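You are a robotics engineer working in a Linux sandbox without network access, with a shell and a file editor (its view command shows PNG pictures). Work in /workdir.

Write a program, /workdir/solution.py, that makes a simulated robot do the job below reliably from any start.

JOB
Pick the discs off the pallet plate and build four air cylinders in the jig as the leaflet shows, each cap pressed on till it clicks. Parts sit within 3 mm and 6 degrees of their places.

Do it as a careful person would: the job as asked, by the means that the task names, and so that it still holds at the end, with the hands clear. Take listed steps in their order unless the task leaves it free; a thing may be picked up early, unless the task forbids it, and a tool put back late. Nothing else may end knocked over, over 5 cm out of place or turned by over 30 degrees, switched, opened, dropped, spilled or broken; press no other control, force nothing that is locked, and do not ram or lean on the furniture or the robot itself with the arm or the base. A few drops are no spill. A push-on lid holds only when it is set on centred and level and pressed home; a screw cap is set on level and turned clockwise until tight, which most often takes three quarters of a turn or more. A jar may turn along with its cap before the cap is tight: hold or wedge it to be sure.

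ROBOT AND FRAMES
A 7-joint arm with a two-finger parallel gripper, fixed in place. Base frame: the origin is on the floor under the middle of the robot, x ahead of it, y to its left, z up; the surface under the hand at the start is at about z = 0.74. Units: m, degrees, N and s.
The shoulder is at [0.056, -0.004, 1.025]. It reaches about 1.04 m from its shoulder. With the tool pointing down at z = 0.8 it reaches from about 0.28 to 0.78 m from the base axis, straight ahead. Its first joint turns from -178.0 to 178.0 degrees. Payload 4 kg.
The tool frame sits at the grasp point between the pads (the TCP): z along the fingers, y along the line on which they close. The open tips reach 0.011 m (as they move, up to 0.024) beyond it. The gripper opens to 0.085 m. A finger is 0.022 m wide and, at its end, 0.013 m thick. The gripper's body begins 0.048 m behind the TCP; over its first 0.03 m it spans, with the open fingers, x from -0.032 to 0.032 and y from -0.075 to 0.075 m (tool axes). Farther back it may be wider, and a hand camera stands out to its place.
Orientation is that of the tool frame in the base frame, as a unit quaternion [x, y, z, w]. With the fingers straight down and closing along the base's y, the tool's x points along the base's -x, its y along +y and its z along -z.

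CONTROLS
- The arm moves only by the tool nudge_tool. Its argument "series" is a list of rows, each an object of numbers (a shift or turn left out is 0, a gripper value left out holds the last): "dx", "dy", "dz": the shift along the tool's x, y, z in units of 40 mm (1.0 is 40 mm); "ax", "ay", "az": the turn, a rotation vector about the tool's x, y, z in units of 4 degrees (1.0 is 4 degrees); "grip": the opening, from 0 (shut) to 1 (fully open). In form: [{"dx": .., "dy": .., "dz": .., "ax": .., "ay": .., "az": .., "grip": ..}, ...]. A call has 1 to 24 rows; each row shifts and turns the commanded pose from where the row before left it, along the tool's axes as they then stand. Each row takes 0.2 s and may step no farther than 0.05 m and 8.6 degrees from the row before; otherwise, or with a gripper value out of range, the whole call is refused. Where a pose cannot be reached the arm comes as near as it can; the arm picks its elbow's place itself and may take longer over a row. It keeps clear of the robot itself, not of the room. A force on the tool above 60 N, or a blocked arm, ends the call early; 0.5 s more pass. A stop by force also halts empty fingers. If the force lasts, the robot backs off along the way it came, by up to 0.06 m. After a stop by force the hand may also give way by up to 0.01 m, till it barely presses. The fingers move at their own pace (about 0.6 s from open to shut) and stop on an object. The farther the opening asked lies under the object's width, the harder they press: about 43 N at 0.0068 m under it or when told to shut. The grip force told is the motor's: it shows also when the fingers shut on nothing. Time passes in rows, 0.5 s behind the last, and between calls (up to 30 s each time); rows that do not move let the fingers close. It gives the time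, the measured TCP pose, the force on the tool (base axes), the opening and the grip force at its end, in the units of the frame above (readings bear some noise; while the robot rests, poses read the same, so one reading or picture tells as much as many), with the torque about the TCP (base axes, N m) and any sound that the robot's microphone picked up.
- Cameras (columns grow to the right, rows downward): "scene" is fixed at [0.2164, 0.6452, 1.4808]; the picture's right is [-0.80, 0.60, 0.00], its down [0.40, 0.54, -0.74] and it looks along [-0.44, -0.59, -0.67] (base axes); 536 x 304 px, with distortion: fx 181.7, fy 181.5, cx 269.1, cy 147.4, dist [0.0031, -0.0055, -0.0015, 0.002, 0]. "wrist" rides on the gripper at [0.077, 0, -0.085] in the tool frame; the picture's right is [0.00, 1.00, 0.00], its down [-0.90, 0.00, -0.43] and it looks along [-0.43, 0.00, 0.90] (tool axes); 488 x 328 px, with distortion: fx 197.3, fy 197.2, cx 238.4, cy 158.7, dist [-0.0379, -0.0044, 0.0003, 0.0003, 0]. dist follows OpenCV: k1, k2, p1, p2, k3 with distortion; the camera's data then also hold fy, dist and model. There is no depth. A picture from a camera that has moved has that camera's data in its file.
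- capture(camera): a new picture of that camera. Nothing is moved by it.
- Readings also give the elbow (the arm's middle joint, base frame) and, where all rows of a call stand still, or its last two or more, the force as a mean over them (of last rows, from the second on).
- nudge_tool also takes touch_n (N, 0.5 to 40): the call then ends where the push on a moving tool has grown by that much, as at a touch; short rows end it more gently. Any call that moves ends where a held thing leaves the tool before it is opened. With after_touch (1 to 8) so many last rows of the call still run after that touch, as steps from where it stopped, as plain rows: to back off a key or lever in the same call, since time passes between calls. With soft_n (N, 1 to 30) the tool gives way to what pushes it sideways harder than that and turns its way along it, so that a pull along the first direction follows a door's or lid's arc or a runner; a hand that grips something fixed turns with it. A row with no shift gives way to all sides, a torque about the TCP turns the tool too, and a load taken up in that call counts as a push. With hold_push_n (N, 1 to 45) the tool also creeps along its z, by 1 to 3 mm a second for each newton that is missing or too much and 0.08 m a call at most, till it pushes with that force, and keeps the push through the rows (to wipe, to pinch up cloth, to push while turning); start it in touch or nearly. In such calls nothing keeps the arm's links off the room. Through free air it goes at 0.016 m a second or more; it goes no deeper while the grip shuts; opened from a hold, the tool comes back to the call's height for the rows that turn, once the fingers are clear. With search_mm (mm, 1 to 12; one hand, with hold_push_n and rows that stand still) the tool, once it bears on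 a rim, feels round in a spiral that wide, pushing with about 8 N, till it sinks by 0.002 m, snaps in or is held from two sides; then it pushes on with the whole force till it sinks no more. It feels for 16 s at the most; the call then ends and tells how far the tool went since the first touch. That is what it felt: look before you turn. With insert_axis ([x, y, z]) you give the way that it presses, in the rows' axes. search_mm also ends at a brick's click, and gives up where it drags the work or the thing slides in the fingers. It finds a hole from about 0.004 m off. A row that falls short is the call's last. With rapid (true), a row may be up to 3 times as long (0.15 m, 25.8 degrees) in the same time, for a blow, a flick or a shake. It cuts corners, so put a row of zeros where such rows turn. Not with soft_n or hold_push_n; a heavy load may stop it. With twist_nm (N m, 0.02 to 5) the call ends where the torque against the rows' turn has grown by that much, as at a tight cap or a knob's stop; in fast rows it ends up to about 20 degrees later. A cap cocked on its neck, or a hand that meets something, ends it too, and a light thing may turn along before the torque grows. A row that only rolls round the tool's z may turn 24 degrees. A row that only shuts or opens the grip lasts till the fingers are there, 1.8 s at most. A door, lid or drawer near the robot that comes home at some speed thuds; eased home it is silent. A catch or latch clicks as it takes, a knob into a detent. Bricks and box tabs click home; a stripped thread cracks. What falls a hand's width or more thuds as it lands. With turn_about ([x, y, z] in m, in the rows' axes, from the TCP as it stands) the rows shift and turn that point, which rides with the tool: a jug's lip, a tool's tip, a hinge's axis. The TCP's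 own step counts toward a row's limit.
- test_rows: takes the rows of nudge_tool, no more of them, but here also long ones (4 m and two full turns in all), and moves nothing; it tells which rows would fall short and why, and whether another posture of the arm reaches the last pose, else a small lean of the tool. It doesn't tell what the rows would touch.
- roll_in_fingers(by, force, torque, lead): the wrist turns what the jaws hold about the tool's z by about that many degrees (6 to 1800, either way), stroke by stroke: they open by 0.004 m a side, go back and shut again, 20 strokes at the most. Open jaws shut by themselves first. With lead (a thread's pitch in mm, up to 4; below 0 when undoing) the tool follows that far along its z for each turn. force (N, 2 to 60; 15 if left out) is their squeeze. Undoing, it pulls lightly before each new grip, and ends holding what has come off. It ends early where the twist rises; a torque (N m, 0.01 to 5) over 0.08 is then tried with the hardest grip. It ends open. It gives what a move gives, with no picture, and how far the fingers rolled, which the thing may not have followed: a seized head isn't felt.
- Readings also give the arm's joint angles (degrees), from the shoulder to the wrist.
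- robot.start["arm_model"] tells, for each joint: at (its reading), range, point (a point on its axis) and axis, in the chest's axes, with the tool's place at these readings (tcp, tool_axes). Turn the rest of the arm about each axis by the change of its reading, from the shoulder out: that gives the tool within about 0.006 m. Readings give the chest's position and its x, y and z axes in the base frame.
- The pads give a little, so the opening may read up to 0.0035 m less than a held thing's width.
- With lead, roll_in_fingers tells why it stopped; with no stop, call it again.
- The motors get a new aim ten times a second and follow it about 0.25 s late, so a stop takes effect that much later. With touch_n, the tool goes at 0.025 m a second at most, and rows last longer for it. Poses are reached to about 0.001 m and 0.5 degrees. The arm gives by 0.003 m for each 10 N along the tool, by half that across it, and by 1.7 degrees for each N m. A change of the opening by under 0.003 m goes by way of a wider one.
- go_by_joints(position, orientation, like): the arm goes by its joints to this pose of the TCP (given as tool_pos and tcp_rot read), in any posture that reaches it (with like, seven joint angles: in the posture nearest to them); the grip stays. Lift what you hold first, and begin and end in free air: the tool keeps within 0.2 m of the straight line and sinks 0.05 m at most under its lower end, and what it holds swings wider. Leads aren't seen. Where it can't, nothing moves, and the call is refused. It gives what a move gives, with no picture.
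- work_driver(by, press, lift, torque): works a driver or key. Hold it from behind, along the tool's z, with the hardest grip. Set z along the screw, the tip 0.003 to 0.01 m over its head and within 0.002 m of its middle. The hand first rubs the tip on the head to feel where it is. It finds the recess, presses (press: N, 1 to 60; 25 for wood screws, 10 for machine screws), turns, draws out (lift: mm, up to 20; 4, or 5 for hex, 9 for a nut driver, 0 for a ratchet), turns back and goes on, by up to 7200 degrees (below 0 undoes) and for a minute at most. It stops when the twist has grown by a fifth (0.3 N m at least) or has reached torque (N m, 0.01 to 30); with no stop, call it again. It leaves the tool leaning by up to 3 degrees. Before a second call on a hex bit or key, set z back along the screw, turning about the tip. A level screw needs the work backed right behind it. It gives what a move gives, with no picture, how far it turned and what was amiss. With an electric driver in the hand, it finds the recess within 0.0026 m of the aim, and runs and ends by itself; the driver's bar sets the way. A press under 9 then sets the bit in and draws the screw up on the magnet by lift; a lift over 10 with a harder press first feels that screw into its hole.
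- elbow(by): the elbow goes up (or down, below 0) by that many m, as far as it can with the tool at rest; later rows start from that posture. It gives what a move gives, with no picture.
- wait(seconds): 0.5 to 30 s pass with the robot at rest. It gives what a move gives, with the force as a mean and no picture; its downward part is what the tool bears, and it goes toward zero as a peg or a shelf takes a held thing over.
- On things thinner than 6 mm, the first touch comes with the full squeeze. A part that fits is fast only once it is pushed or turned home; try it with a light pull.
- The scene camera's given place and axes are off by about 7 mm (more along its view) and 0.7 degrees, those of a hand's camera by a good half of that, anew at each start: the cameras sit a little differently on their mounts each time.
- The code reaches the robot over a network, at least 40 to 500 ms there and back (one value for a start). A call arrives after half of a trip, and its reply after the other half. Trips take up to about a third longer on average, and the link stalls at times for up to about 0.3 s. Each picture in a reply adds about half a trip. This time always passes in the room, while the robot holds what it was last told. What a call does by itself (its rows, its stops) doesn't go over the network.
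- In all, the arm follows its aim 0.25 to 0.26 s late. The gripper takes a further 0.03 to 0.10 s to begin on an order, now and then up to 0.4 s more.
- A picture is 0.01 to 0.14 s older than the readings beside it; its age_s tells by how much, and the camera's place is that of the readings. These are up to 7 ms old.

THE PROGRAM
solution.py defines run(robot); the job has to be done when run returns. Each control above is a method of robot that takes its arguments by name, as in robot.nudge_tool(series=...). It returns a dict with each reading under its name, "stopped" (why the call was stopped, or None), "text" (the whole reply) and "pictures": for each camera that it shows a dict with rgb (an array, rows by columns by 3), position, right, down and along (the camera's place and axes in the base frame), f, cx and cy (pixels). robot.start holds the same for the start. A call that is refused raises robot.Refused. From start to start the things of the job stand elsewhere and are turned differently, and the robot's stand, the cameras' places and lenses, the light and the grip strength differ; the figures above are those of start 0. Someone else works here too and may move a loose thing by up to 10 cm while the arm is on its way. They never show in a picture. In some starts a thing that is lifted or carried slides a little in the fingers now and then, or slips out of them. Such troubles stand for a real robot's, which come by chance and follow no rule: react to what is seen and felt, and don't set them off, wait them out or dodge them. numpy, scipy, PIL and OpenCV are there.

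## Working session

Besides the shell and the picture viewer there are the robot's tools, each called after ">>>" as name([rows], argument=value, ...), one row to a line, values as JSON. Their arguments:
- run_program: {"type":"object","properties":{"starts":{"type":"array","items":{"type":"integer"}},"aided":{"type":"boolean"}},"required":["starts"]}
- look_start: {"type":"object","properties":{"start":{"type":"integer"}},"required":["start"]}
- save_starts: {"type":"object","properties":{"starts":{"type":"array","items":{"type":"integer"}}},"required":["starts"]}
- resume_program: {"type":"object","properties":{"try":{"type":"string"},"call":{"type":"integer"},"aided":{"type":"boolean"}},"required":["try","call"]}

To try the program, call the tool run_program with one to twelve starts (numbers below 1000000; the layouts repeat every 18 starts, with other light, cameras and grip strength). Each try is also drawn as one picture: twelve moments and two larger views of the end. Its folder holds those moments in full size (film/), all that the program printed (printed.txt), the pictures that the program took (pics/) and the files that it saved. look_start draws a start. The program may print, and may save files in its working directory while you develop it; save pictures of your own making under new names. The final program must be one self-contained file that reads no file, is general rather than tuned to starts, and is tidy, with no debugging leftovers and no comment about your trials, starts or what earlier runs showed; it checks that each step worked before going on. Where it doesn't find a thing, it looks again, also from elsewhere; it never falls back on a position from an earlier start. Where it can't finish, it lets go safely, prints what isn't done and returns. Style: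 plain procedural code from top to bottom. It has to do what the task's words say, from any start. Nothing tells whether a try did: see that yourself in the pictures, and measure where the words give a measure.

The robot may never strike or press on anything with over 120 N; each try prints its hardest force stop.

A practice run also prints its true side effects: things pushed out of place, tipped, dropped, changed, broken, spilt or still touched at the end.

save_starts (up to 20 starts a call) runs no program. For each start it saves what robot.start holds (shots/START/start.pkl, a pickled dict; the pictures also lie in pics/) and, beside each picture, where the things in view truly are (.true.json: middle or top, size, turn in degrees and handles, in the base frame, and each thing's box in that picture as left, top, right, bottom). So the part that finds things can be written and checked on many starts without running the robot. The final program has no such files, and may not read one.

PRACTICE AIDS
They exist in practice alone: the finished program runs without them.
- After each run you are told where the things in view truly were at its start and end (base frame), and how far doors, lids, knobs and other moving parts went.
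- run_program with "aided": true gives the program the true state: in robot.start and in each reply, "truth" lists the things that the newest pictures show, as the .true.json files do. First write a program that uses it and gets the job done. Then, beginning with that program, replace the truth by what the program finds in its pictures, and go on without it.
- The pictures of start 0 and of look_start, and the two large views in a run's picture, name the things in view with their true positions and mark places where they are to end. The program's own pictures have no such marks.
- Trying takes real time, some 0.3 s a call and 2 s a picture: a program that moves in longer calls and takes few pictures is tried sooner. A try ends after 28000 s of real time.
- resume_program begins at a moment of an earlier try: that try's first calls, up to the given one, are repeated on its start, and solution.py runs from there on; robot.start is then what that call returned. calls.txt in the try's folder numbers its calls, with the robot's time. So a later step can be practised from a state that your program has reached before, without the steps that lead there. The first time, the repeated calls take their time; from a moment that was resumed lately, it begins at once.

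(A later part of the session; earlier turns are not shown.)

```bash
cd /workdir && cat dev/p5.py dev/p6.py
```

```text
# ---------------------------------------------------------------- finding the parts

CUES = {'red': 'red', 'black': 'black', 'silver': 'plain', 'blue': 'blue'}


def tint(shape, pose, views):
    """Whether a disc or piston at that pose is red, black or silver."""
    inside, percentile, darkest = 0.014 * RING, 50, 3.9
    if shape == 'piston':
        across = [-0.0025, 0, 0.0025]
        inside, percentile, darkest = grid(across, across, np.linspace(-0.006, 0.012, 10)), 25, 4.2
    tones = [sample(view['tone'], project(view, pose[:3] + inside[None] @ frame(pose[3:]).T))[0] for view in views]
    red, green, _ = np.median(np.percentile(tones, percentile, axis=1), 0)
    return 'red' if red - green > 0.35 else 'black' if green < darkest else 'silver'


def overlap(part, other):
    """Whether a part can't be there beside another one."""
    reach = max(SHAPES[part['shape']][0][0], SHAPES[other['shape']][0][0])
    return (np.linalg.norm(part['pose'][:2] - other['pose'][:2]) < reach
            and ('built' not in other or STEPS[other['shape']] == STEPS[part['shape']]))


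def over_jig(part):
    return np.abs(part['pose'][:2] - world['jig'][:2]).max() < 0.085


def disc_shape(colour):
    return 'short disc' if colour == 'black' else 'disc'


def fit_disc(views, spot, others):
    """A silver or black disc near a point: of the colour that the other discs lack, or else of the one it shows."""
    disc = fit_part('disc', 'odd', views, spot, 0.01)
    known = {other['colour'] for other in others if STEPS[other['shape']] == 0}
    colour = 'silver' if 'black' in known else 'black' if 'silver' in known else tint('disc', disc['pose'], views)
    if colour == 'black':
        disc = max((fit_part('short disc', cue, views, disc['pose'][:3], 0.005) for cue in ('odd', 'black')),
                   key=lambda part: part['likeness'])
    return {**disc, 'colour': colour}


def pallet_discs(views, region, reach):
    """The discs that seem to stand on the pallet, within reach of its nests."""
    found = []
    for nest in placed(NESTS, world['pallet']):
        close = best_views(views, nest + 0.02 * UP)
        if close and (region[0] - reach < nest[:2]).all() and (nest[:2] < region[1] + reach).all():
            pose = max((fit_place('disc', cue, close, nest, nest[2], reach) for cue in ('red', 'black', 'plain')),
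                       key=lambda fit: fit[1])[0]
            colour = tint('disc', pose, close)
            floor = nest[2] if np.abs(pose[:2] - nest[:2]).max() < 0.008 else PALLET[4]
            pose, value = fit_place(disc_shape(colour), CUES[colour], close, pose, floor, 0.003)
            found.append({'shape': disc_shape(colour), 'colour': colour, 'pose': pose, 'likeness': value})
    return found


def find_parts(views, region, on_jig=False):
    """Replace what is known of the loose parts in a region by what the views show."""
    low, high = np.array(region)

    def in_sight(part):
        centre = part['pose'][:3]
        return ((low + 0.01 < centre[:2]).all() and (centre[:2] < high - 0.01).all() and len(best_views(views, centre)) > 1
                and (on_jig or not over_jig(part) or part['colour'] in ('red', 'blue')))

    parts = [part for part in world['parts'] if 'built' in part or not in_sight(part)]

    def add(candidates, least):
        for part in sorted(candidates, key=lambda part: -part['likeness']):
            room = on_bench(part['pose'][:3], 0.022) and not any(overlap(part, other) for other in parts)
            leniency = 0.025 * world['searches'] * (STEPS[part['shape']] == world['step'])
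            if room and part['likeness'] > least - leniency:
                parts.append(part)

    def spots(cue, radius, level):
        if cue == 'odd':
            fixtures = [name for name in world['pieces'] if not (on_jig and name == 'jig')]
            known = [part for part in parts if not (on_jig and 'built' in part)]
        else:
            fixtures, known = ['leaflet'], [part for part in parts if part['colour'] == cue]
        solids = [piece for name in fixtures for piece in world['pieces'][name]] + [surface(part)[::7] for part in known]
        return [(spot, share, close) for spot, share in stains(views, cue, solids, region, radius, level)
                if len(close := best_views(views, spot)) > (cue == 'odd')]

    def disc_missing():
        return sum(STEPS[part['shape']] == 0 and (part['likeness'] > 0.23 or 'built' in part) for part in parts) < 4

    for reach, least in ((0.005, 0.17), (0.045, 0.21)):
        if disc_missing() and (reach < 0.01 or world['disc_lost']):
            add(pallet_discs(views, (low, high), reach), least)
    for shape, colour, level in (('cap', 'blue', 0.005), ('disc', 'red', 0.018)):
        add([{**fit_part(shape, colour, close, spot, 0.008), 'colour': colour}
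             for spot, _, close in spots(colour, 0.02, level)], 0.22)
    candidates = []
    if world['step'] == 0:
        discs = [(fit_disc(close, spot, parts), share) for spot, share, close in spots('odd', 0.02, 0.021) if share > 0.58]
        add([disc for disc, share in discs if share > 0.66], 0.21)
        candidates = [{**disc, 'likeness': disc['likeness'] + 0.06} for disc, _ in discs if abs(disc['pose'][5]) < 0.15]
    for spot, share, close in spots('odd', 0.008, 0.005):
        if np.linalg.norm(placed(PEGS[:, :3], world['tray'])[:, :2] - spot[:2], axis=1).min() < 0.006:
            continue
        piston = fit_part('piston', 'odd', close, spot, 0.008)
        piston['likeness'] += (share - 0.72) / 3
        candidates.append({**piston, 'colour': tint('piston', piston['pose'], close)})
        if share > 0.55 and piston['likeness'] < 0.3:
            spring = fit_part('spring', 'odd', close, spot, 0.005)
            spring['likeness'] += min(share - 0.78, 0) / 2 + 0.06 * (share > 0.76 and piston['likeness'] < 0.08)
            candidates.append({**spring, 'colour': 'silver'})
    add([part for part in candidates if part['colour'] != 'red'], 0.19)
    world['parts'] = parts


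def changes(view, earlier):
    """Where a view of the jig differs from an earlier one from the same place."""
    corners = level_grid(np.r_[world['jig'][:2], JIG_TOP + 0.01], 0.06, 0.06).reshape(-1, 3)
    warp = cv2.findHomography(project(earlier, corners), project(view, corners))[0]
    before = cv2.warpPerspective(earlier['tone'], warp, view['free'].shape[::-1], borderMode=cv2.BORDER_REPLICATE)
    before += np.median((view['tone'] - before)[covered(view, world['pieces']['jig']) > 0], 0)
    square = np.ones((3, 3))
    excess = np.maximum(view['tone'] - cv2.dilate(before, square), cv2.erode(before, square) - view['tone']).max(2)
    return cv2.morphologyEx(ramp(excess, 0.05, 0.15), cv2.MORPH_CLOSE, square)


def bench_point(x, y):
    """A point on the bench, given from the middle of the jig."""
    return placed([(x, y, 0.755)], world['jig'])[0]


def pictures(robot, stops, distance):
    """Views of points (x, y from the jig, camera's yaw), as far as they can be had."""
    views = []
    for x, y, yaw in stops:
        try:
            views.append(look(robot, bench_point(x, y), distance, yaw=yaw))
        except Trouble:
            regain(robot)
    return views


def look_round(robot, target, distance, count):
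    """Views of a point from several sides."""
    views = []
    for _ in range(count):
        views.append(look(robot, target, distance, views))
    return views


def locate(robot, name, marks, views, region, stops):
    """Find a fixture in the views, or else in further ones."""
    for attempt in range(4):
        pose, value = find_fixture(views, marks, region)
        if value > 0.55:
            world[name] = pose
            return
        views += pictures(robot, stops + rng.normal(0, [0.04, 0.1, 25], (len(stops), 3)), 0.3)
    raise Trouble(f'the {name} was not found')


def find_jig(robot):
    """Find the jig from high up, then set the camera's mount right on views of it from all round."""
    views = []
    for shift, yaw in ((0, -90), (0, 90), (0.2, 90), (-0.2, -90), (0.2, -60), (-0.2, 60)):
        move(robot, HOME + [0, shift, 0], tool_rotation(yaw))
        views.append(capture(robot))
        world['jig'], value = find_fixture(views, JIG_LOOK, ([0.3, -0.35, -30], [0.85, 0.35, 30]))
        if len(views) > 1 and value > 0.42:
            break
    else:
        raise Trouble('the jig was not found')
    map_fixtures()
    for attempt in range(3):
        views = [look(robot, bench_point(0, 0), distance + 0.02 * attempt, yaw=yaw)
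                 for yaw, distance in ((90, 0.27), (115, 0.19), (50, 0.19), (0, 0.19), (-60, 0.27), (-115, 0.19))]
        if calibrate(views):
            world['before'] = [views[1], *views[3:]]
            return views
    raise Trouble('the views of the jig do not agree')


def survey(robot):
    """Find the fixtures and the parts."""
    near_strip = np.array([(-0.03, -0.44, 90), (-0.03, -0.29, 90), (-0.05, -0.14, 90), (-0.03, 0.13, 90), (0.03, 0.28, 90)])
    views = find_jig(robot) + pictures(robot, near_strip, 0.25)
    jig = world['jig']
    around = jig - [0.3, 0.6, 30], jig + [0.4, 0.6, 30]
    locate(robot, 'tray', TRAY_LOOK, views, around, near_strip[:3])
    locate(robot, 'pallet', PALLET_LOOK, views, around, near_strip[3:])
    locate(robot, 'leaflet', LEAFLET_LOOK, views, (jig + [0.1, -0.3, -20], jig + [0.35, 0.3, 20]), near_strip[2:])
    map_fixtures()
    views = [make_view(*view['source']) for view in views]
    views += pictures(robot, [(0.1, 0.1, -90), (0.1, -0.12, -90), (0.05, -0.26, -90), (0.05, -0.4, -90),
                              (0.27, -0.3, -30), (0.27, -0.45, 30)], 0.24)
    find_parts(views, (jig[:2] + BENCH[0:3:2], jig[:2] + [BENCH[1], 0.4]))


def search_bench(robot):
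    """Look over the whole bench anew, from other places than before."""
    ys = [-0.45, -0.3, -0.15, 0.05, 0.25, 0.45]
    stops = np.vstack([grid([-0.08], ys, [90]), grid([0.1], ys[::-1], [-90]),
                       (0.28, -0.3, -30), (0.28, -0.45, 30), (0.28, 0.42, 0)])
    views = pictures(robot, stops + rng.normal(0, [0.02, 0.03, 20], (len(stops), 3)), 0.23)
    find_parts(views, (world['jig'][:2] + BENCH[0:3:2], world['jig'][:2] + BENCH[1:4:2]))


def search_near(robot, point, distance, half, count=3):
    """Look at a place from several sides and find the parts round it."""
    find_parts(look_round(robot, point, distance, count), (point[:2] - half, point[:2] + half))


# ---------------------------------------------------------------- picking up and setting down

# Where a part is gripped (radius, from and to above its foot), and the fingertips' height above its foot for fitting it.
HANDLES = {'disc': (0.02, 0.0, 0.025, 0.011), 'short disc': (0.02, 0.0, 0.022, 0.010),
           'piston': (0.0048, 0.008, 0.031, 0.023), 'spring': (0.0075, 0.0, 0.011, 0.0035),
           'cap': (0.02, 0.004, 0.008, 0.0015)}
LEAST_LEAN, MOST_LEAN = -35, 62


def loose_parts():
    return [part for part in world['parts'] if 'built' not in part]


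def forget(part):
    world['parts'] = [other for other in world['parts'] if other is not part]


def clearance(heights, openings, pos, rot, margin):
    """For each pose, how far the hand could sink at any of the openings, with a margin to the sides."""
    pads, rest = (np.vstack(group) for group in zip(*map(hand_points, openings)))
    return np.minimum(headroom(widened(heights, margin), pads, pos, rot),
                      headroom(widened(heights, margin + 0.006), rest, pos, rot) - 0.003)


def plan_grasp(part, daring):
    """The best grasp across a part; a direct one holds it as it is needed for fitting."""
    shape, centre, axis = part['shape'], part['pose'][:3], part['pose'][3:]
    radius, low, high, tips = HANDLES[shape]
    foot, tilt = centre - axis * height(shape) / 2, angle_between(axis, UP)
    yaw, lean, offset = grid(np.arange(-180, 180, 7.5), np.arange(-180, 180, 10), np.linspace(-0.009, 0.009, 7)).T
    rot = frame(axis) @ tool_rotation(yaw, lean)
    direct = (lean == 0) & (tilt < (1 if shape == 'spring' else 40))
    between = np.where(direct[:, None], foot + tips * axis, foot + (low + high) / 2 * axis + 0.006 * rot[..., 2])
    pos = between + offset[:, None] * rot[..., 0] - tip_depth(2 * radius) * rot[..., 2]
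    effort = strain(pos, rot)
    keep = (rot[:, 2, 2] < -0.4) & (np.abs(rot[:, 2, 1]) < 0.5) & (effort < 1.1) & (np.abs(lean) < 180)
    pos, rot, lean, direct, effort = (values[keep] for values in (pos, rot, lean, direct, effort))
    if shape == 'spring':
        lean = wrap(2 * lean - 30) / 2 + 15
    askew = np.abs(lean - np.clip(lean, LEAST_LEAN, MOST_LEAN))
    body = surface(part)
    heights = painted(obstacles(part), body[np.linalg.norm(np.cross(body - centre, axis), axis=1) > radius + 0.001])
    handle = foot + np.linspace(low, high, 12)[:, None] * axis
    plans = []
    for gap in (0.0035, 0.007):
        openings = 2 * radius + np.array([0, gap, 2 * gap])
        lifted = pos + np.maximum(0.001 - clearance(heights, openings, pos, rot, 0.001), 0)[:, None] * UP
        across, _, along = ((handle - lifted[:, None]) @ rot).transpose(2, 0, 1)
        bite = np.minimum(0.011 - np.abs(across), tip_depth(2 * radius) - along).max(1)
        corners = lifted[:, None] + grid([-0.011, 0.011], [0], [tip_depth(2 * radius)]) @ rot.transpose(0, 2, 1)
        drop = np.maximum(-dot(corners - foot, axis).min(1), 0)
        cost = (np.where(direct, 0, 4 + askew / 10 + 8 * ramp(askew, 75, 95) + drop / 0.004)
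                + 2 * effort + 8 * ramp(effort, 0.75, 1.1) + 6 * ramp(bite, 0.006, 0.001) + 100 * (bite < 0.0002)
                + 10 * (bite < 0.002) * (np.abs(lean) < 35)
                + np.abs(across).min(1) / 0.008 + 3 * np.abs(rot[:, 2, 1]) + (1 + rot[:, 2, 2]) + 0.8 * (gap < 0.005)
                + sum(0.7 * (clearance(heights, openings[::2], lifted, rot, margin) < 0) for margin in (0.002, 0.004, 0.007))
                + angle_between(rot[..., 0], arm['aim_rot'][:, 0]) / 400 + daring * rng.random(len(pos)))
        best = cost.argmin() if len(cost) else None
        if best is not None and cost[best] < 100:
            plans.append({'cost': cost[best], 'pos': lifted[best], 'rot': rot[best], 'opening': openings[2],
                          'direct': direct[best], 'bite': bite[best]})
    return min(plans, key=lambda plan: plan['cost'], default=None)


def holds(part):
    return abs(arm['opening'] - 2 * HANDLES[part['shape']][0]) < 0.0025


def pick(robot, part, grasp):
    """Grip a part and lift it; a shallow grasp goes down to what the part lies on and squeezes gently."""
    pos, rot = grasp['pos'], grasp['rot']
    width = 2 * HANDLES[part['shape']][0]
    above = pos + (surface(part)[:, 2].max() - (pos + tip_depth(width) * rot[:, 2])[2] + 0.014) * UP
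    grip(robot, grasp['opening'])
    travel(robot, above, rot)
    sinking = (tip_depth(grasp['opening']) - tip_depth(width)) * rot[2, 2]
    shallow = grasp['bite'] < 0.004
    if move(robot, pos - shallow * (sinking + 0.003) * UP, rot, 0.002 if shallow else 0.003, touch=3):
        if arm['pos'][2] > pos[2] + 0.003:
            raise Trouble('the fingers met something on the way down')
        move(robot, arm['aim'] + sinking * UP, rot)
    grip(robot, width - (0.004 if shallow else 0.0075))
    if not holds(part):
        grip(robot, grasp['opening'])
        raise Trouble('the fingers did not close on the part')
    centre, axis = (part['pose'][:3] - arm['pos']) @ arm['rot'], part['pose'][3:] @ arm['rot']
    part['in_hand'], arm['load'] = np.r_[centre * [1, 0, 1], unit(axis * [1, 0, 1])], part
    move(robot, pos + 0.02 * UP, rot, 0.01)


def let_go(robot, part):
    """Open the fingers, note where the part was left and rise clear of it."""
    held = part['in_hand']
    part['pose'], arm['load'] = np.r_[arm['pos'] + arm['rot'] @ held[:3], arm['rot'] @ held[3:]], None
    grip(robot, 2 * HANDLES[part['shape']][0] + 0.012)
    move(robot, arm['aim'] + 0.03 * UP, step=0.015)


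def set_down(robot, part):
    """Stand the held part on a clear patch of the mat, as upright as the hand can turn it."""
    heights, held = obstacles(part), part['in_hand']
    room = cv2.distanceTransform((heights < TABLE + 0.001).astype(np.uint8), cv2.DIST_L2, 5) * MAP_CELL
    spots = grid(np.arange(0.3, 0.8, 0.02), np.arange(-0.6, 0.6, 0.02), [TABLE])
    spots = spots[on_bench(spots, 0.045) & (room[cells(spots)] > 0.035)]
    merit = (np.linalg.norm((spots - arm['pos'])[:, :2], axis=1) / 0.25 + 3 * ramp(room[cells(spots)], 0.07, 0.035)
             + 10 * strain(spots + 0.03 * UP, np.tile(tool_rotation(0), (len(spots), 1, 1))) + ~on_bench(spots, 0.08))
    index, yaw, lean = grid(np.argsort(merit)[:150:5], np.arange(-180, 180, 15), np.linspace(LEAST_LEAN, MOST_LEAN, 21)).T
    rot, index = tool_rotation(yaw, lean), index.astype(int)
    axis = rot @ held[3:]
    tilt = angle_between(np.abs(axis) if part['shape'] == 'spring' else axis, UP)
    pos = spots[index] + depth_below(part['shape'], axis)[:, None] * UP - rot @ held[:3]
    width = 2 * HANDLES[part['shape']][0]
    drop = np.maximum(-clearance(heights, [width, width + 0.012], pos, rot, 0.006), 0)
    effort = strain(pos, rot)
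    best = np.argmin(merit[index] + tilt / 6 + drop / 0.003 + 2 * effort + 20 * (effort > 0.8)
                     + angle_between(rot[..., 0], arm['aim_rot'][:, 0]) / 180)
    pos, rot = pos[best] + drop[best] * UP, rot[best]
    travel(robot, pos + 0.016 * UP, rot, part)
    move(robot, pos - 0.008 * UP, rot, 0.002, touch=3)
    let_go(robot, part)
    part['pose'][2:] = np.r_[TABLE + height(part['shape']) / 2, UP]


def regain(robot):
    """Rise from where the hand is, and bring a twisted arm back into its usual posture."""
    for rise in (0.02, 0.03):
        with suppress(Trouble):
            move(robot, arm['aim'] + rise * UP, step=0.015)
    if arm['joints'][5] < 0 or np.abs(arm['joints'][[2, 4]]).max() > 100:
        with suppress(Trouble):
            move(robot, np.r_[min(arm['aim'][0], world['jig'][0] + 0.1), arm['aim'][1], max(arm['aim'][2], HOME[2])])
        go_home(robot)


def recover(robot):
    """After a trouble: set down what is still held, or look for what has fallen."""
    part, where = arm['load'], arm['pos']
    regain(robot)
    if part and holds(part):
        set_down(robot, part)
    elif part:
        arm['load'] = None
        forget(part)
        world['disc_lost'] = STEPS[part['shape']] == 0
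        grip(robot, FULL_OPENING)
        search_near(robot, np.r_[where[:2], 0.755], 0.22, 0.14)
    if part and np.abs(where[:2] - world['jig'][:2]).max() < 0.15:
        check_jig(robot)


def promise(part):
    """How likely a part is to be what it seems, after the vain tries at its place."""
    return part['likeness'] - 0.1 * sum(np.linalg.norm(part['pose'][:2] - spot) < 0.008 for spot in world['vain'])


def inspect(robot, part):
    """Look closely at a part; gives it as it is now seen, or None if it isn't there."""
    centre = part['pose'][:3]
    grip(robot, FULL_OPENING)
    if over_jig(part):
        check_jig(robot)
    else:
        search_near(robot, centre, 0.16, 0.06, 2 if centre[2] > PALLET[4] else 3)
    near = [other for other in loose_parts() if np.linalg.norm(other['pose'][:2] - centre[:2]) < 0.04]
    for other in near:
        other['inspected'] = True
    alike = [other for other in near if (other['shape'], other['colour']) == (part['shape'], part['colour'])]
    if not alike:
        world['vain'].append(centre[:2])
    return min(alike, key=lambda other: np.linalg.norm(other['pose'][:3] - centre), default=None)


def lift(robot, part, daring):
    """Pick a part up; gives the grasp, or None if the fingers have no room."""
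    world['vain'].append(part['pose'][:2])
    grasp = plan_grasp(part, daring)
    if grasp:
        pick(robot, part, grasp)
        world['vain'].pop()
    return grasp


def set_aside(robot, part, daring):
    """Move a part that is in the way to a clear patch."""
    part = inspect(robot, part)
    if part and lift(robot, part, daring):
        set_down(robot, part)


def search(robot, shape, daring):
    """Look for a missing part: among the unclear ones, all over the bench and jig, under caps that lie aslant."""
    unclear = [part for part in loose_parts() if part['colour'] == 'silver' and part['likeness'] < 0.32
               and 'inspected' not in part]
    if unclear and STEPS[shape] < 3 and not world['searches']:
        unclear[-1]['inspected'] = True
        inspect(robot, unclear[-1])
        return
    covers = [part for part in loose_parts() if part['shape'] == 'cap' and part['pose'][5] < 0.99]
    world['searches'] += 1
    world['disc_lost'] = STEPS[shape] == 0
    if shape == 'spring' and covers and world['searches'] > 1:
        place = covers[0]['pose'][:3].copy()
        set_aside(robot, covers[0], daring)
        search_near(robot, place, 0.16, 0.06)
    else:
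        grip(robot, FULL_OPENING)
        search_bench(robot)
        check_jig(robot)


def take(robot, shape, colour, daring, first):
    """Try to get a part of that kind into the hand, held for fitting; gives it, or None if more has to be done."""
    part = max((part for part in first or loose_parts() if (part['shape'], part['colour']) == (shape, colour)),
               key=promise, default=None)
    if not part or promise(part) < 0:
        search(robot, shape, daring)
        return None
    last_seen = part['pose'][:3]
    part = inspect(robot, part)
    if not part:
        search_near(robot, last_seen, 0.23, 0.13)
        return None
    grasp = lift(robot, part, daring)
    if grasp and grasp['direct']:
        return part
    if grasp:
        set_down(robot, part)
    else:
        others = [other for other in loose_parts() if other is not part]
        set_aside(robot, min(others, key=lambda other: np.linalg.norm(other['pose'][:3] - last_seen), default=part), daring)
    return None
```

```bash
cd /workdir && cat dev/dbg.py dev/x1.py lg.sh; ls runs | tail -5; df -h /workdir | tail -1; nproc
```

```text
# ======== development logging (not part of the final program)
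import pickle, time, traceback
LOG = open('log.txt', 'w'); CAP = 1300; WALL = {}; T0 = time.time(); CALLS = []; DUMP = []; TRUTH = []
def log(*a):
    print('%4d' % len(CALLS), *a, file=LOG, flush=True)
LAST = ['']; HEARD = []
_print = print
def print(*a, **k):
    if 'file' not in k: LAST.append(str(a[0])); log('PRINT', str(a[0])[:90])
    if 'file' in k or not str(a[0]).startswith('cylinder'): _print(*a, **k)
def mm(v):
    return (np.array(v) * 1000).round(1).tolist()
NM = {'cylinder disc': 'disc', 'rod piston': 'piston', 'cylinder cap': 'cap', 'return spring': 'spring'}
def true_of(part, centre=None):
    centre = part['pose'][:3] if centre is None else centre
    C = [t for t in TRUTH if t['name'] in NM and NM[t['name']] in part['shape']]
    if not C: return ''
    t = min(C, key=lambda t: np.linalg.norm(t['centre'] - centre))
    return ' err%s T%d' % (mm(centre - t['centre']), t['tilt'])
def desc(p):
    return '%s %s %s T%d L%.2f%s' % (p['colour'], p['shape'], np.rint((p['pose'][:3] - [*world['jig'][:2], TABLE]) * 1000).astype(int).tolist(), angle_between(p['pose'][3:], UP), p['likeness'], '/%.2f' % p['share'] if 'share' in p else '')
DROPS = (0, 0, 0, 0); DROP = {'plan': None, 'done': set()}; drng = np.random.default_rng(int(time.time() * 1000) % 100000)
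def inject(r, name, k):
    p = arm.get('load')
    if name != 'nudge_tool' or not p or DROP['plan'] is None or 'dx' not in k['series'][0]: return None
    pos, rot = arm['pos'].copy(), arm['rot'].copy()
    for i, row in enumerate(k['series']):
        pos = pos + rot @ np.array([row['dx'], row['dy'], row['dz']]) * 0.04
        rot = rot @ Rotation.from_rotvec(np.array([row['ax'], row['ay'], row['az']]) * 4, degrees=True).as_matrix()
        if np.linalg.norm(pos[:2] - DROP['plan'][0]) <= DROP['plan'][1]:
            w = 2 * HANDLES[p['shape']][0]; DROP['plan'] = None
            rows = [dict(x) for x in k['series'][:i + 1]]
            rows[max(i - 1, 0)]['grip'] = (w + 0.004) / 0.085
            r.nudge_tool(series=rows + [{}])
            reply = r.nudge_tool(series=[{'grip': (w - 0.0075) / 0.085}])
            log('INJECTED DROP', p['colour'], p['shape'], np.rint((np.array(reply['tool_pos']) - [*world['jig'][:2], TABLE]) * 1000).tolist())
            return {**reply, 'stopped': 'the held thing left the tool (injected)'}
def plan_drop(robot, p, n):
    log('fit', p['shape'], n + 1); DROP['plan'] = None
    if (world['step'], n) not in DROP['done'] and drng.random() < DROPS[world['step']]:
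        DROP['done'].add((world['step'], n)); d = np.linalg.norm(arm['pos'][:2] - middle_of(n))
        DROP['plan'] = middle_of(n), max(d * drng.random() ** 2.5, 0.004)
class Proxy:
    def __init__(s, r): s.r = r; s.start = r.start; s.Refused = r.Refused
    def __getattr__(s, name):
        def call(**k):
            if len(CALLS) > CAP: raise RuntimeError('call cap')
            t0 = time.time(); reply = inject(s.r, name, k) or getattr(s.r, name)(**k); WALL[name] = WALL.get(name, 0) + time.time() - t0
            if name == 'elbow': log('    elbow', np.round(CALLS[-1][2]['joint angles'] or 0).tolist(), '->', np.round(reply['joint angles']).tolist())
            if name == 'capture' and 'truth' in reply:
                T = reply['truth']; TRUTH[:] = T['things'] if isinstance(T, dict) else T
            CALLS.append((name, k, {key: reply.get(key) for key in ('tool_pos', 'tcp_rot', 'ft_force', 'grip_width', 'stopped', 'joint angles', 'time_s')}))
            H = [l for l in reply['text'].split('\n') if l.startswith('heard')]
            if H: log('   ', H); HEARD.extend(H)
            if reply.get('stopped'): log('    stop:', 'touch' if 'as much as was asked' in reply['stopped'] else reply['stopped'][:200], mm(reply['tool_pos']), reply['ft_force'], mm(reply['grip_width']))
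            if 'search_mm' in k: log('    search:', reply['text'][:600].replace('\n', ' | '))
            return reply
        return call
def wrap_fn(name, before=None, after=None):
    fn = globals()[name]
    def w(*a, **k):
        if before: before(*a, **k)
        t = time.process_time(); r = fn(*a, **k)
        if after: after(r, time.process_time() - t, *a, **k)
        return r
    globals()[name] = w
def raw(views): return [dict(zip(('picture', 'pos', 'opening'), v['source'])) for v in views]
def after_find(r, t, views, region, on_jig=False):
    low, high = np.array(region)
    log('find %dviews %.0fs:' % (len(views), t), ' | '.join(desc(p) for p in loose_parts() if (p['pose'][:2] > low).all() and (p['pose'][:2] < high).all() and (len(views) < 6 or p['likeness'] < 0.3 or p['pose'][5] < 0.99)), *['MISS %s %s T%d' % (NM[t['name']], np.rint((np.array(t['centre']) - [*world['jig'][:2], TABLE]) * 1000).astype(int).tolist(), t['tilt']) for t in TRUTH if t['name'] in NM and (t['centre'][:2] > low + 0.015).all() and (t['centre'][:2] < high - 0.015).all() and not any(NM[t['name']] in p['shape'] and np.linalg.norm(t['centre'] - p['pose'][:3]) < 0.008 for p in world['parts'])])
def before_find(views, region, on_jig=False):
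    if on_jig: return
    DUMP.append(dict(kind='find', step=world.get('step', 0), disc_lost=world['disc_lost'], call=len(CALLS), views=raw(views), region=region, parts=[dict(p) for p in world['parts']], truth=list(TRUTH)))
wrap_fn('find_parts', before_find, after_find)
wrap_fn('calibrate', None, lambda r, t, v: log('calibrate', r, mm(arm['mount_error']), mm(world['jig'][:2]), round(world['jig'][2], 2), np.round(arm.get('dbg', [0, 0])[1:], 2)))
wrap_fn('plan_grasp', None, lambda g, t, p, d: log('grasp', desc(p) + true_of(p), '->', g and 'cost %.1f direct %d bite %.1f open %.0f yaw %d lean %d roll %d (%.1fs)' % (g['cost'], g['direct'], g['bite'] * 1e3, g['opening'] * 1e3, np.degrees(np.arctan2(g['rot'][1, 0], g['rot'][0, 0])), np.degrees(np.arcsin(g['rot'][2, 0])), np.degrees(np.arcsin(g['rot'][2, 1])), t)))
wrap_fn('pick', None, lambda r, t, robot, p, g: log('picked width', mm(arm['opening']), 'in hand', mm(p['in_hand'][:3]), 'joints', arm['joints'].round().tolist()))
wrap_fn('set_down', None, lambda r, t, robot, p: log('set down', desc(p)))
wrap_fn('fit', plan_drop, lambda r, t, robot, p, n: log('FITTED', desc(p)))
wrap_fn('press_cap', None, lambda r, t, robot, n: log('PRESSED', r, sum('snap' in l for l in HEARD), [(mm(c[2]['tool_pos'][2] - tip_depth(0.017) - 0.008), c[2]['ft_force'][2]) for c in CALLS[-9:] if c[2]['ft_force'] and c[2]['ft_force'][2] > 3]))
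wrap_fn('recover', lambda robot: log('TROUBLE', LAST[-1][:60], mm(arm['pos']), mm(arm['opening']), arm['joints'].round().tolist()))
wrap_fn('search_bench', lambda robot: log('SEARCH BENCH'))
def after_check(views, t, robot):
    log('   tests', ' '.join('%d%s%s %.2f/%.2f %s' % (n + 1, s[:2], '*' * b, v, e, c[0] if isinstance(c, str) else c) for n, s, b, v, e, c in world['dbg'])); world['dbg'].clear()
    log('check', ' | '.join('L%.2f' % s[0]['likeness'] + true_of(s[0]) for s in world['stacks'] if s))
wrap_fn('check_jig', None, after_check)
wrap_fn('read_jig', lambda views: DUMP.append(dict(kind='check', step=world['step'], disc_lost=world['disc_lost'], before=raw(world['before']), call=len(CALLS), views=raw(views), parts=[{**p, 'pose': p['pose'].copy()} for p in world['parts']], truth=list(TRUTH))))
_move = move
def move(robot, pos, rot=None, step=0.04, touch=None):
    p = arm.get('load')
    if HOVER and p and touch and TRUTH:
        v = capture(robot); c = arm['pos'] + arm['rot'] @ p['in_hand'][:3]
        C = [t for t in TRUTH if t['name'] in NM and NM[t['name']] in p['shape']]
        t = min(C, key=lambda t: np.linalg.norm(t['centre'] - c)) if C else None
        if t: log('    hover: held true-believed (tool)', mm((t['centre'] - c) @ arm['rot']), 'T', t['tilt'], 'arm err', mm((arm['pos'] - pos)[:2]), 'true-target', mm((t['centre'] - (pos + arm['rot'] @ p['in_hand'][:3]))[:2]))
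        DUMP.append(dict(kind='hover', call=len(CALLS), views=raw([v]), part=dict(p), truth=list(TRUTH), rot=arm['rot'], parts=[dict(p) for p in world['parts']]))
    return _move(robot, pos, rot, step, touch)
HOVER = False; PULL = False
def pull(robot, number):
    grip(robot, 0.047); c = middle_of(number)
    rot = level_turn(np.r_[c, 0.8], 0.047, world['stacks'][number]); z = rim_of(number) + 0.001 + tip_depth(0.04)
    travel(robot, np.r_[c, z + 0.03], rot); move(robot, np.r_[c, z], rot, 0.003, touch=3)
    grip(robot, 0.036); tag = 'tips %.1f w %s' % ((arm['pos'][2] - tip_depth(0.04)) * 1e3, mm(arm['opening']))
    move(robot, np.r_[c, z + 0.003], rot, 0.001); capture(robot)
    log('PULL', number + 1, tag, [(t['name'].split()[1], t['foot_top_z'][0]) for t in TRUTH if t['name'] in NM and np.linalg.norm(t['centre'][:2] - c) < 0.02])
    move(robot, np.r_[c, z], rot, 0.002); grip(robot, 0.052); regain(robot)
_run = run
def run(robot):
    try:
        robot = Proxy(robot); _run(robot)
        if PULL:
            for n in range(4):
                if len(world['stacks'][n]) == 4: pull(robot, n)
    except Exception:
        log(traceback.format_exc()); print('CRASH', traceback.format_exc()[-300:])
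    log('END cpu %.0f' % time.process_time(), 'time', CALLS[-1][2]['time_s'], 'wall', round(time.time() - T0), {k: (round(v), sum(c[0] == k for c in CALLS)) for k, v in WALL.items()})
    pickle.dump(dict(calls=CALLS, dump=DUMP, world={k: world.get(k) for k in ('jig', 'tray', 'pallet', 'leaflet')},
                     arm={k: arm.get(k) for k in ('mount_pos', 'mount_rot', 'mount_error', 'cast')}), open('dump.pkl', 'wb'))
wrap_fn('seat_disc', lambda robot, n: log('SEAT DISC', mm(arm['pos'])), lambda r, t, robot, n: log('seated', mm(CALLS[-3][2]['tool_pos'][2] - tip_depth(0.024) - rim_of(n))))
def fit(robot, part, number):
    held=part['in_hand']; foot=held[:3]-held[3:]*height(part['shape'])/2
    rot=level_turn(np.r_[middle_of(number),POCKET_FLOOR+foot[2]],0.052,[]); origin=np.r_[middle_of(number),0]-rot@foot
    travel(robot,origin+0.79*UP,rot,part); mm=lambda v:(np.array(v)*1e3).round(1).tolist()
    for k,r in enumerate((0.0015,0.002,0.002,0.0025,0.003,0.0015,0.002,0.003,0.004,0.0)):
        s=r*RING[(k*7)%24]; move(robot,origin+s+0.77*UP,rot); move(robot,origin+s+0.752*UP,rot,0.002,touch=3); a=mm(arm['pos']-origin)
        t=robot.nudge_tool(series=[{}],hold_push_n=10,search_mm=4); note(t); b=mm(arm['pos']-origin)
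        L=[l for l in t['text'].split('\n') if 'feel' in l or 'search' in l or 'sank' in l or 'felt' in l]
        z=arm['pos'].copy(); r2=robot.nudge_tool(series=[{'dz':-0.125}]*3+[{}]*5); note(r2)
        print(a,b,'F',t['ft_force'],'rise',mm(arm['pos']-z),mm(arm['opening']),(str(t['stopped'])+' '.join(L))[:260 if k<2 else 110]); arm['aim']=arm['pos']
    raise Trouble('x')
def withdraw(robot): pass
def recover(robot): raise ValueError('end')
def report(): pass
#!/bin/bash
# compact view of a run's log
grep -v -E "^ *[0-9]+ (picked|fit |FITTED|PRINT cyl|check)|stop: touch|\['heard: snap'\]|elbow|stop: .*held thing" /workdir/runs/$1/log.txt | sed -E 's/silver/s/g; s/black/k/g; s/blue //g; s/piston/P/g; s/spring/S/g; s/short disc/D/g; s/disc/D/g; s/<run_path>.Trouble: //; s/, /,/g; s/ direct / d/; s/ roll 0//; s/ \([0-9.]+s\)//; s/ T0 / /g; s/ open [0-9]+//; s/ lean 0//; s/cylinder /c/; s/views [0-9]+s:/v/; s/INJECTED //; s/\.0([],])/\1/g; s/the held thing left the tool/LEFT/; s/stopped in row [0-9]+: //' | cut -c1-${2:-200}
028_start71
028_start73
028_start75
029_start68
030_start68
/dev/vda        252G  2.1G   80G   3% /
2
```

```bash
cd /workdir && cp -r dev /tmp/dev_bak4 2>/dev/null; grep -h -E "PRESSED|fell short" runs/028*/log.txt | cut -c1-170; awk 'length>120 {print FILENAME": "FNR": "$0}' dev/p[1-7].py
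```

```text
 453 PRESSED True 1 [(777.0, 10.6), (776.9, 12.3)]
 484 PRINT cylinder 2, cap: the arm fell short of its aim
 484 TROUBLE cylinder 2, cap: the arm fell short of its aim [462.3, 31.8, 809.3] 16.6 [-2.0, 33.0, -8.0, 113.0, 8.0, 34.0, -42.0]
 494 PRESSED True 2 [(776.8, 17.7)]
 532 PRESSED True 3 [(776.8, 10.3), (776.8, 12.6)]
 564 PRESSED True 4 [(776.9, 8.6), (777.0, 11.7)]
 431 PRESSED True 1 [(776.8, 11.4), (776.9, 13.8)]
 464 PRESSED True 2 [(774.4, 12.0), (774.5, 11.3)]
 496 PRESSED True 3 [(777.0, 10.2), (777.1, 8.3)]
 528 PRESSED True 4 [(777.0, 8.1), (777.0, 11.9)]
 647 PRESSED False 0 []
 695 PRESSED True 1 [(776.9, 8.1), (776.8, 9.3)]
 728 PRESSED True 2 [(775.5, 13.0), (776.9, 14.4)]
 759 PRESSED True 3 [(777.1, 10.3), (777.2, 9.9)]
 791 PRESSED True 4 [(776.9, 8.1), (777.2, 9.9)]
 474 PRESSED True 1 [(777.1, 7.6), (777.0, 8.8)]
 507 PRESSED True 2 [(775.8, 12.6), (776.9, 13.9)]
 539 PRESSED True 3 [(776.8, 9.8), (776.8, 9.5)]
 571 PRESSED True 4 [(777.1, 5.2), (777.0, 5.6)]
 394 PRESSED True 1 [(777.0, 7.5), (776.9, 8.8)]
 482 PRINT cylinder 2, cap: the arm fell short of its aim
 482 TROUBLE cylinder 2, cap: the arm fell short of its aim [562.7, -18.5, 809.3] 16.7 [-5.0, 42.0, -4.0, 93.0, 4.0, 46.0, 14.0]
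 492 PRESSED True 2 [(777.0, 15.4)]
 523 PRESSED True 3 [(776.9, 7.5), (776.8, 7.8)]
 554 PRESSED True 4 [(777.0, 8.0), (777.0, 8.1)]
 494 PRESSED True 1 [(776.8, 9.6), (776.8, 10.3)]
 528 PRESSED True 2 [(776.0, 12.3), (776.8, 13.5)]
 560 PRESSED True 3 [(777.0, 9.7), (777.2, 8.6)]
 592 PRESSED True 4 [(777.0, 8.3), (777.1, 8.9)]
dev/p1.py: 89:     return np.stack(np.broadcast_arrays(np.outer(r, np.cos(turn)), np.outer(r, np.sin(turn)), z[:, None]), -1).reshape(-1, 3)
dev/p3.py: 13:     return cv2.dilate(heights, cv2.getStructuringElement(cv2.MORPH_ELLIPSE if size < 16 else cv2.MORPH_RECT, (size, size)))
dev/p3.py: 28:               'leaflet': [np.minimum(sloped(slab(0, LEAFLET_DEPTH, -LEAFLET_HALF, LEAFLET_HALF, TABLE + 0.01)), LEAFLET_TOP)]}
dev/p3.py: 56:     for block, step in zip(hand_blocks(opening), [(0.006, 0.007, 0.014)] * 2 + [(0.014, 0.014, 0.03)] * 4 + [(0.05,) * 3]):
dev/p4.py: 18:         rows += [(radius, z, 2 * np.pi * (k + 0.5) / count, face, 2 * np.pi * radius / count, bore) for k in range(count)]
dev/p4.py: 49:     inside, outside = (np.stack([(radius + d * outward) * cos, (radius + d * outward) * sin, z - middle + d * upward], -1)
dev/p4.py: 101:     seeds = np.c_[near[:2] + rng.normal(0, reach / 1.6, (1500, 2)), rng.choice(floors, 1500) + depth_below(shape, axes), axes]
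dev/p4.py: 108:     pose, value = max((evolve(lambda x: score(x, 0.8), guess + rng.normal(size=(160, 6)) * spread / 2, spread / 4, 12, 80)
dev/p4.py: 189:     return ((local[..., :2] > np.add(BENCH[0:3:2], margin)) & (local[..., :2] < np.subtract(BENCH[1:4:2], margin))).all(-1)
dev/p5.py: 64:         return ((low + 0.01 < centre[:2]).all() and (centre[:2] < high - 0.01).all() and len(best_views(views, centre)) > 1
dev/p5.py: 82:         solids = [piece for name in fixtures for piece in world['pieces'][name]] + [surface(part)[::7] for part in known]
dev/p5.py: 97:         discs = [(fit_disc(close, spot, parts), share) for spot, share, close in spots('odd', 0.02, 0.021) if share > 0.58]
dev/p5.py: 183:     near_strip = np.array([(-0.03, -0.44, 90), (-0.03, -0.29, 90), (-0.05, -0.14, 90), (-0.03, 0.13, 90), (0.03, 0.28, 90)])
dev/p6.py: 3: # Where a part is gripped (radius, from and to above its foot), and the fingertips' height above its foot for fitting it.
dev/p6.py: 56:                 + sum(0.7 * (clearance(heights, openings[::2], lifted, rot, margin) < 0) for margin in (0.002, 0.004, 0.007))
dev/p6.py: 107:     index, yaw, lean = grid(np.argsort(merit)[:150:5], np.arange(-180, 180, 15), np.linspace(LEAST_LEAN, MOST_LEAN, 21)).T
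dev/p6.py: 230:         set_aside(robot, min(others, key=lambda other: np.linalg.norm(other['pose'][:3] - last_seen), default=part), daring)
dev/p7.py: 7:     others = [surface(part) for part in world['parts'] if part is not arm['load'] and not any(part is own for own in stack)]
dev/p7.py: 126:         other, better = fit_leaning(shape, 'changed', views, pose, 0.01, np.arange(seat_of(number, step), ROD_TOP, 0.003))
dev/p7.py: 127:         world['dbg'].append((number, 'other', False, better, angle_between(other[3:], UP), np.round(other[:3] - pose[:3], 3).tolist()))  #D
```

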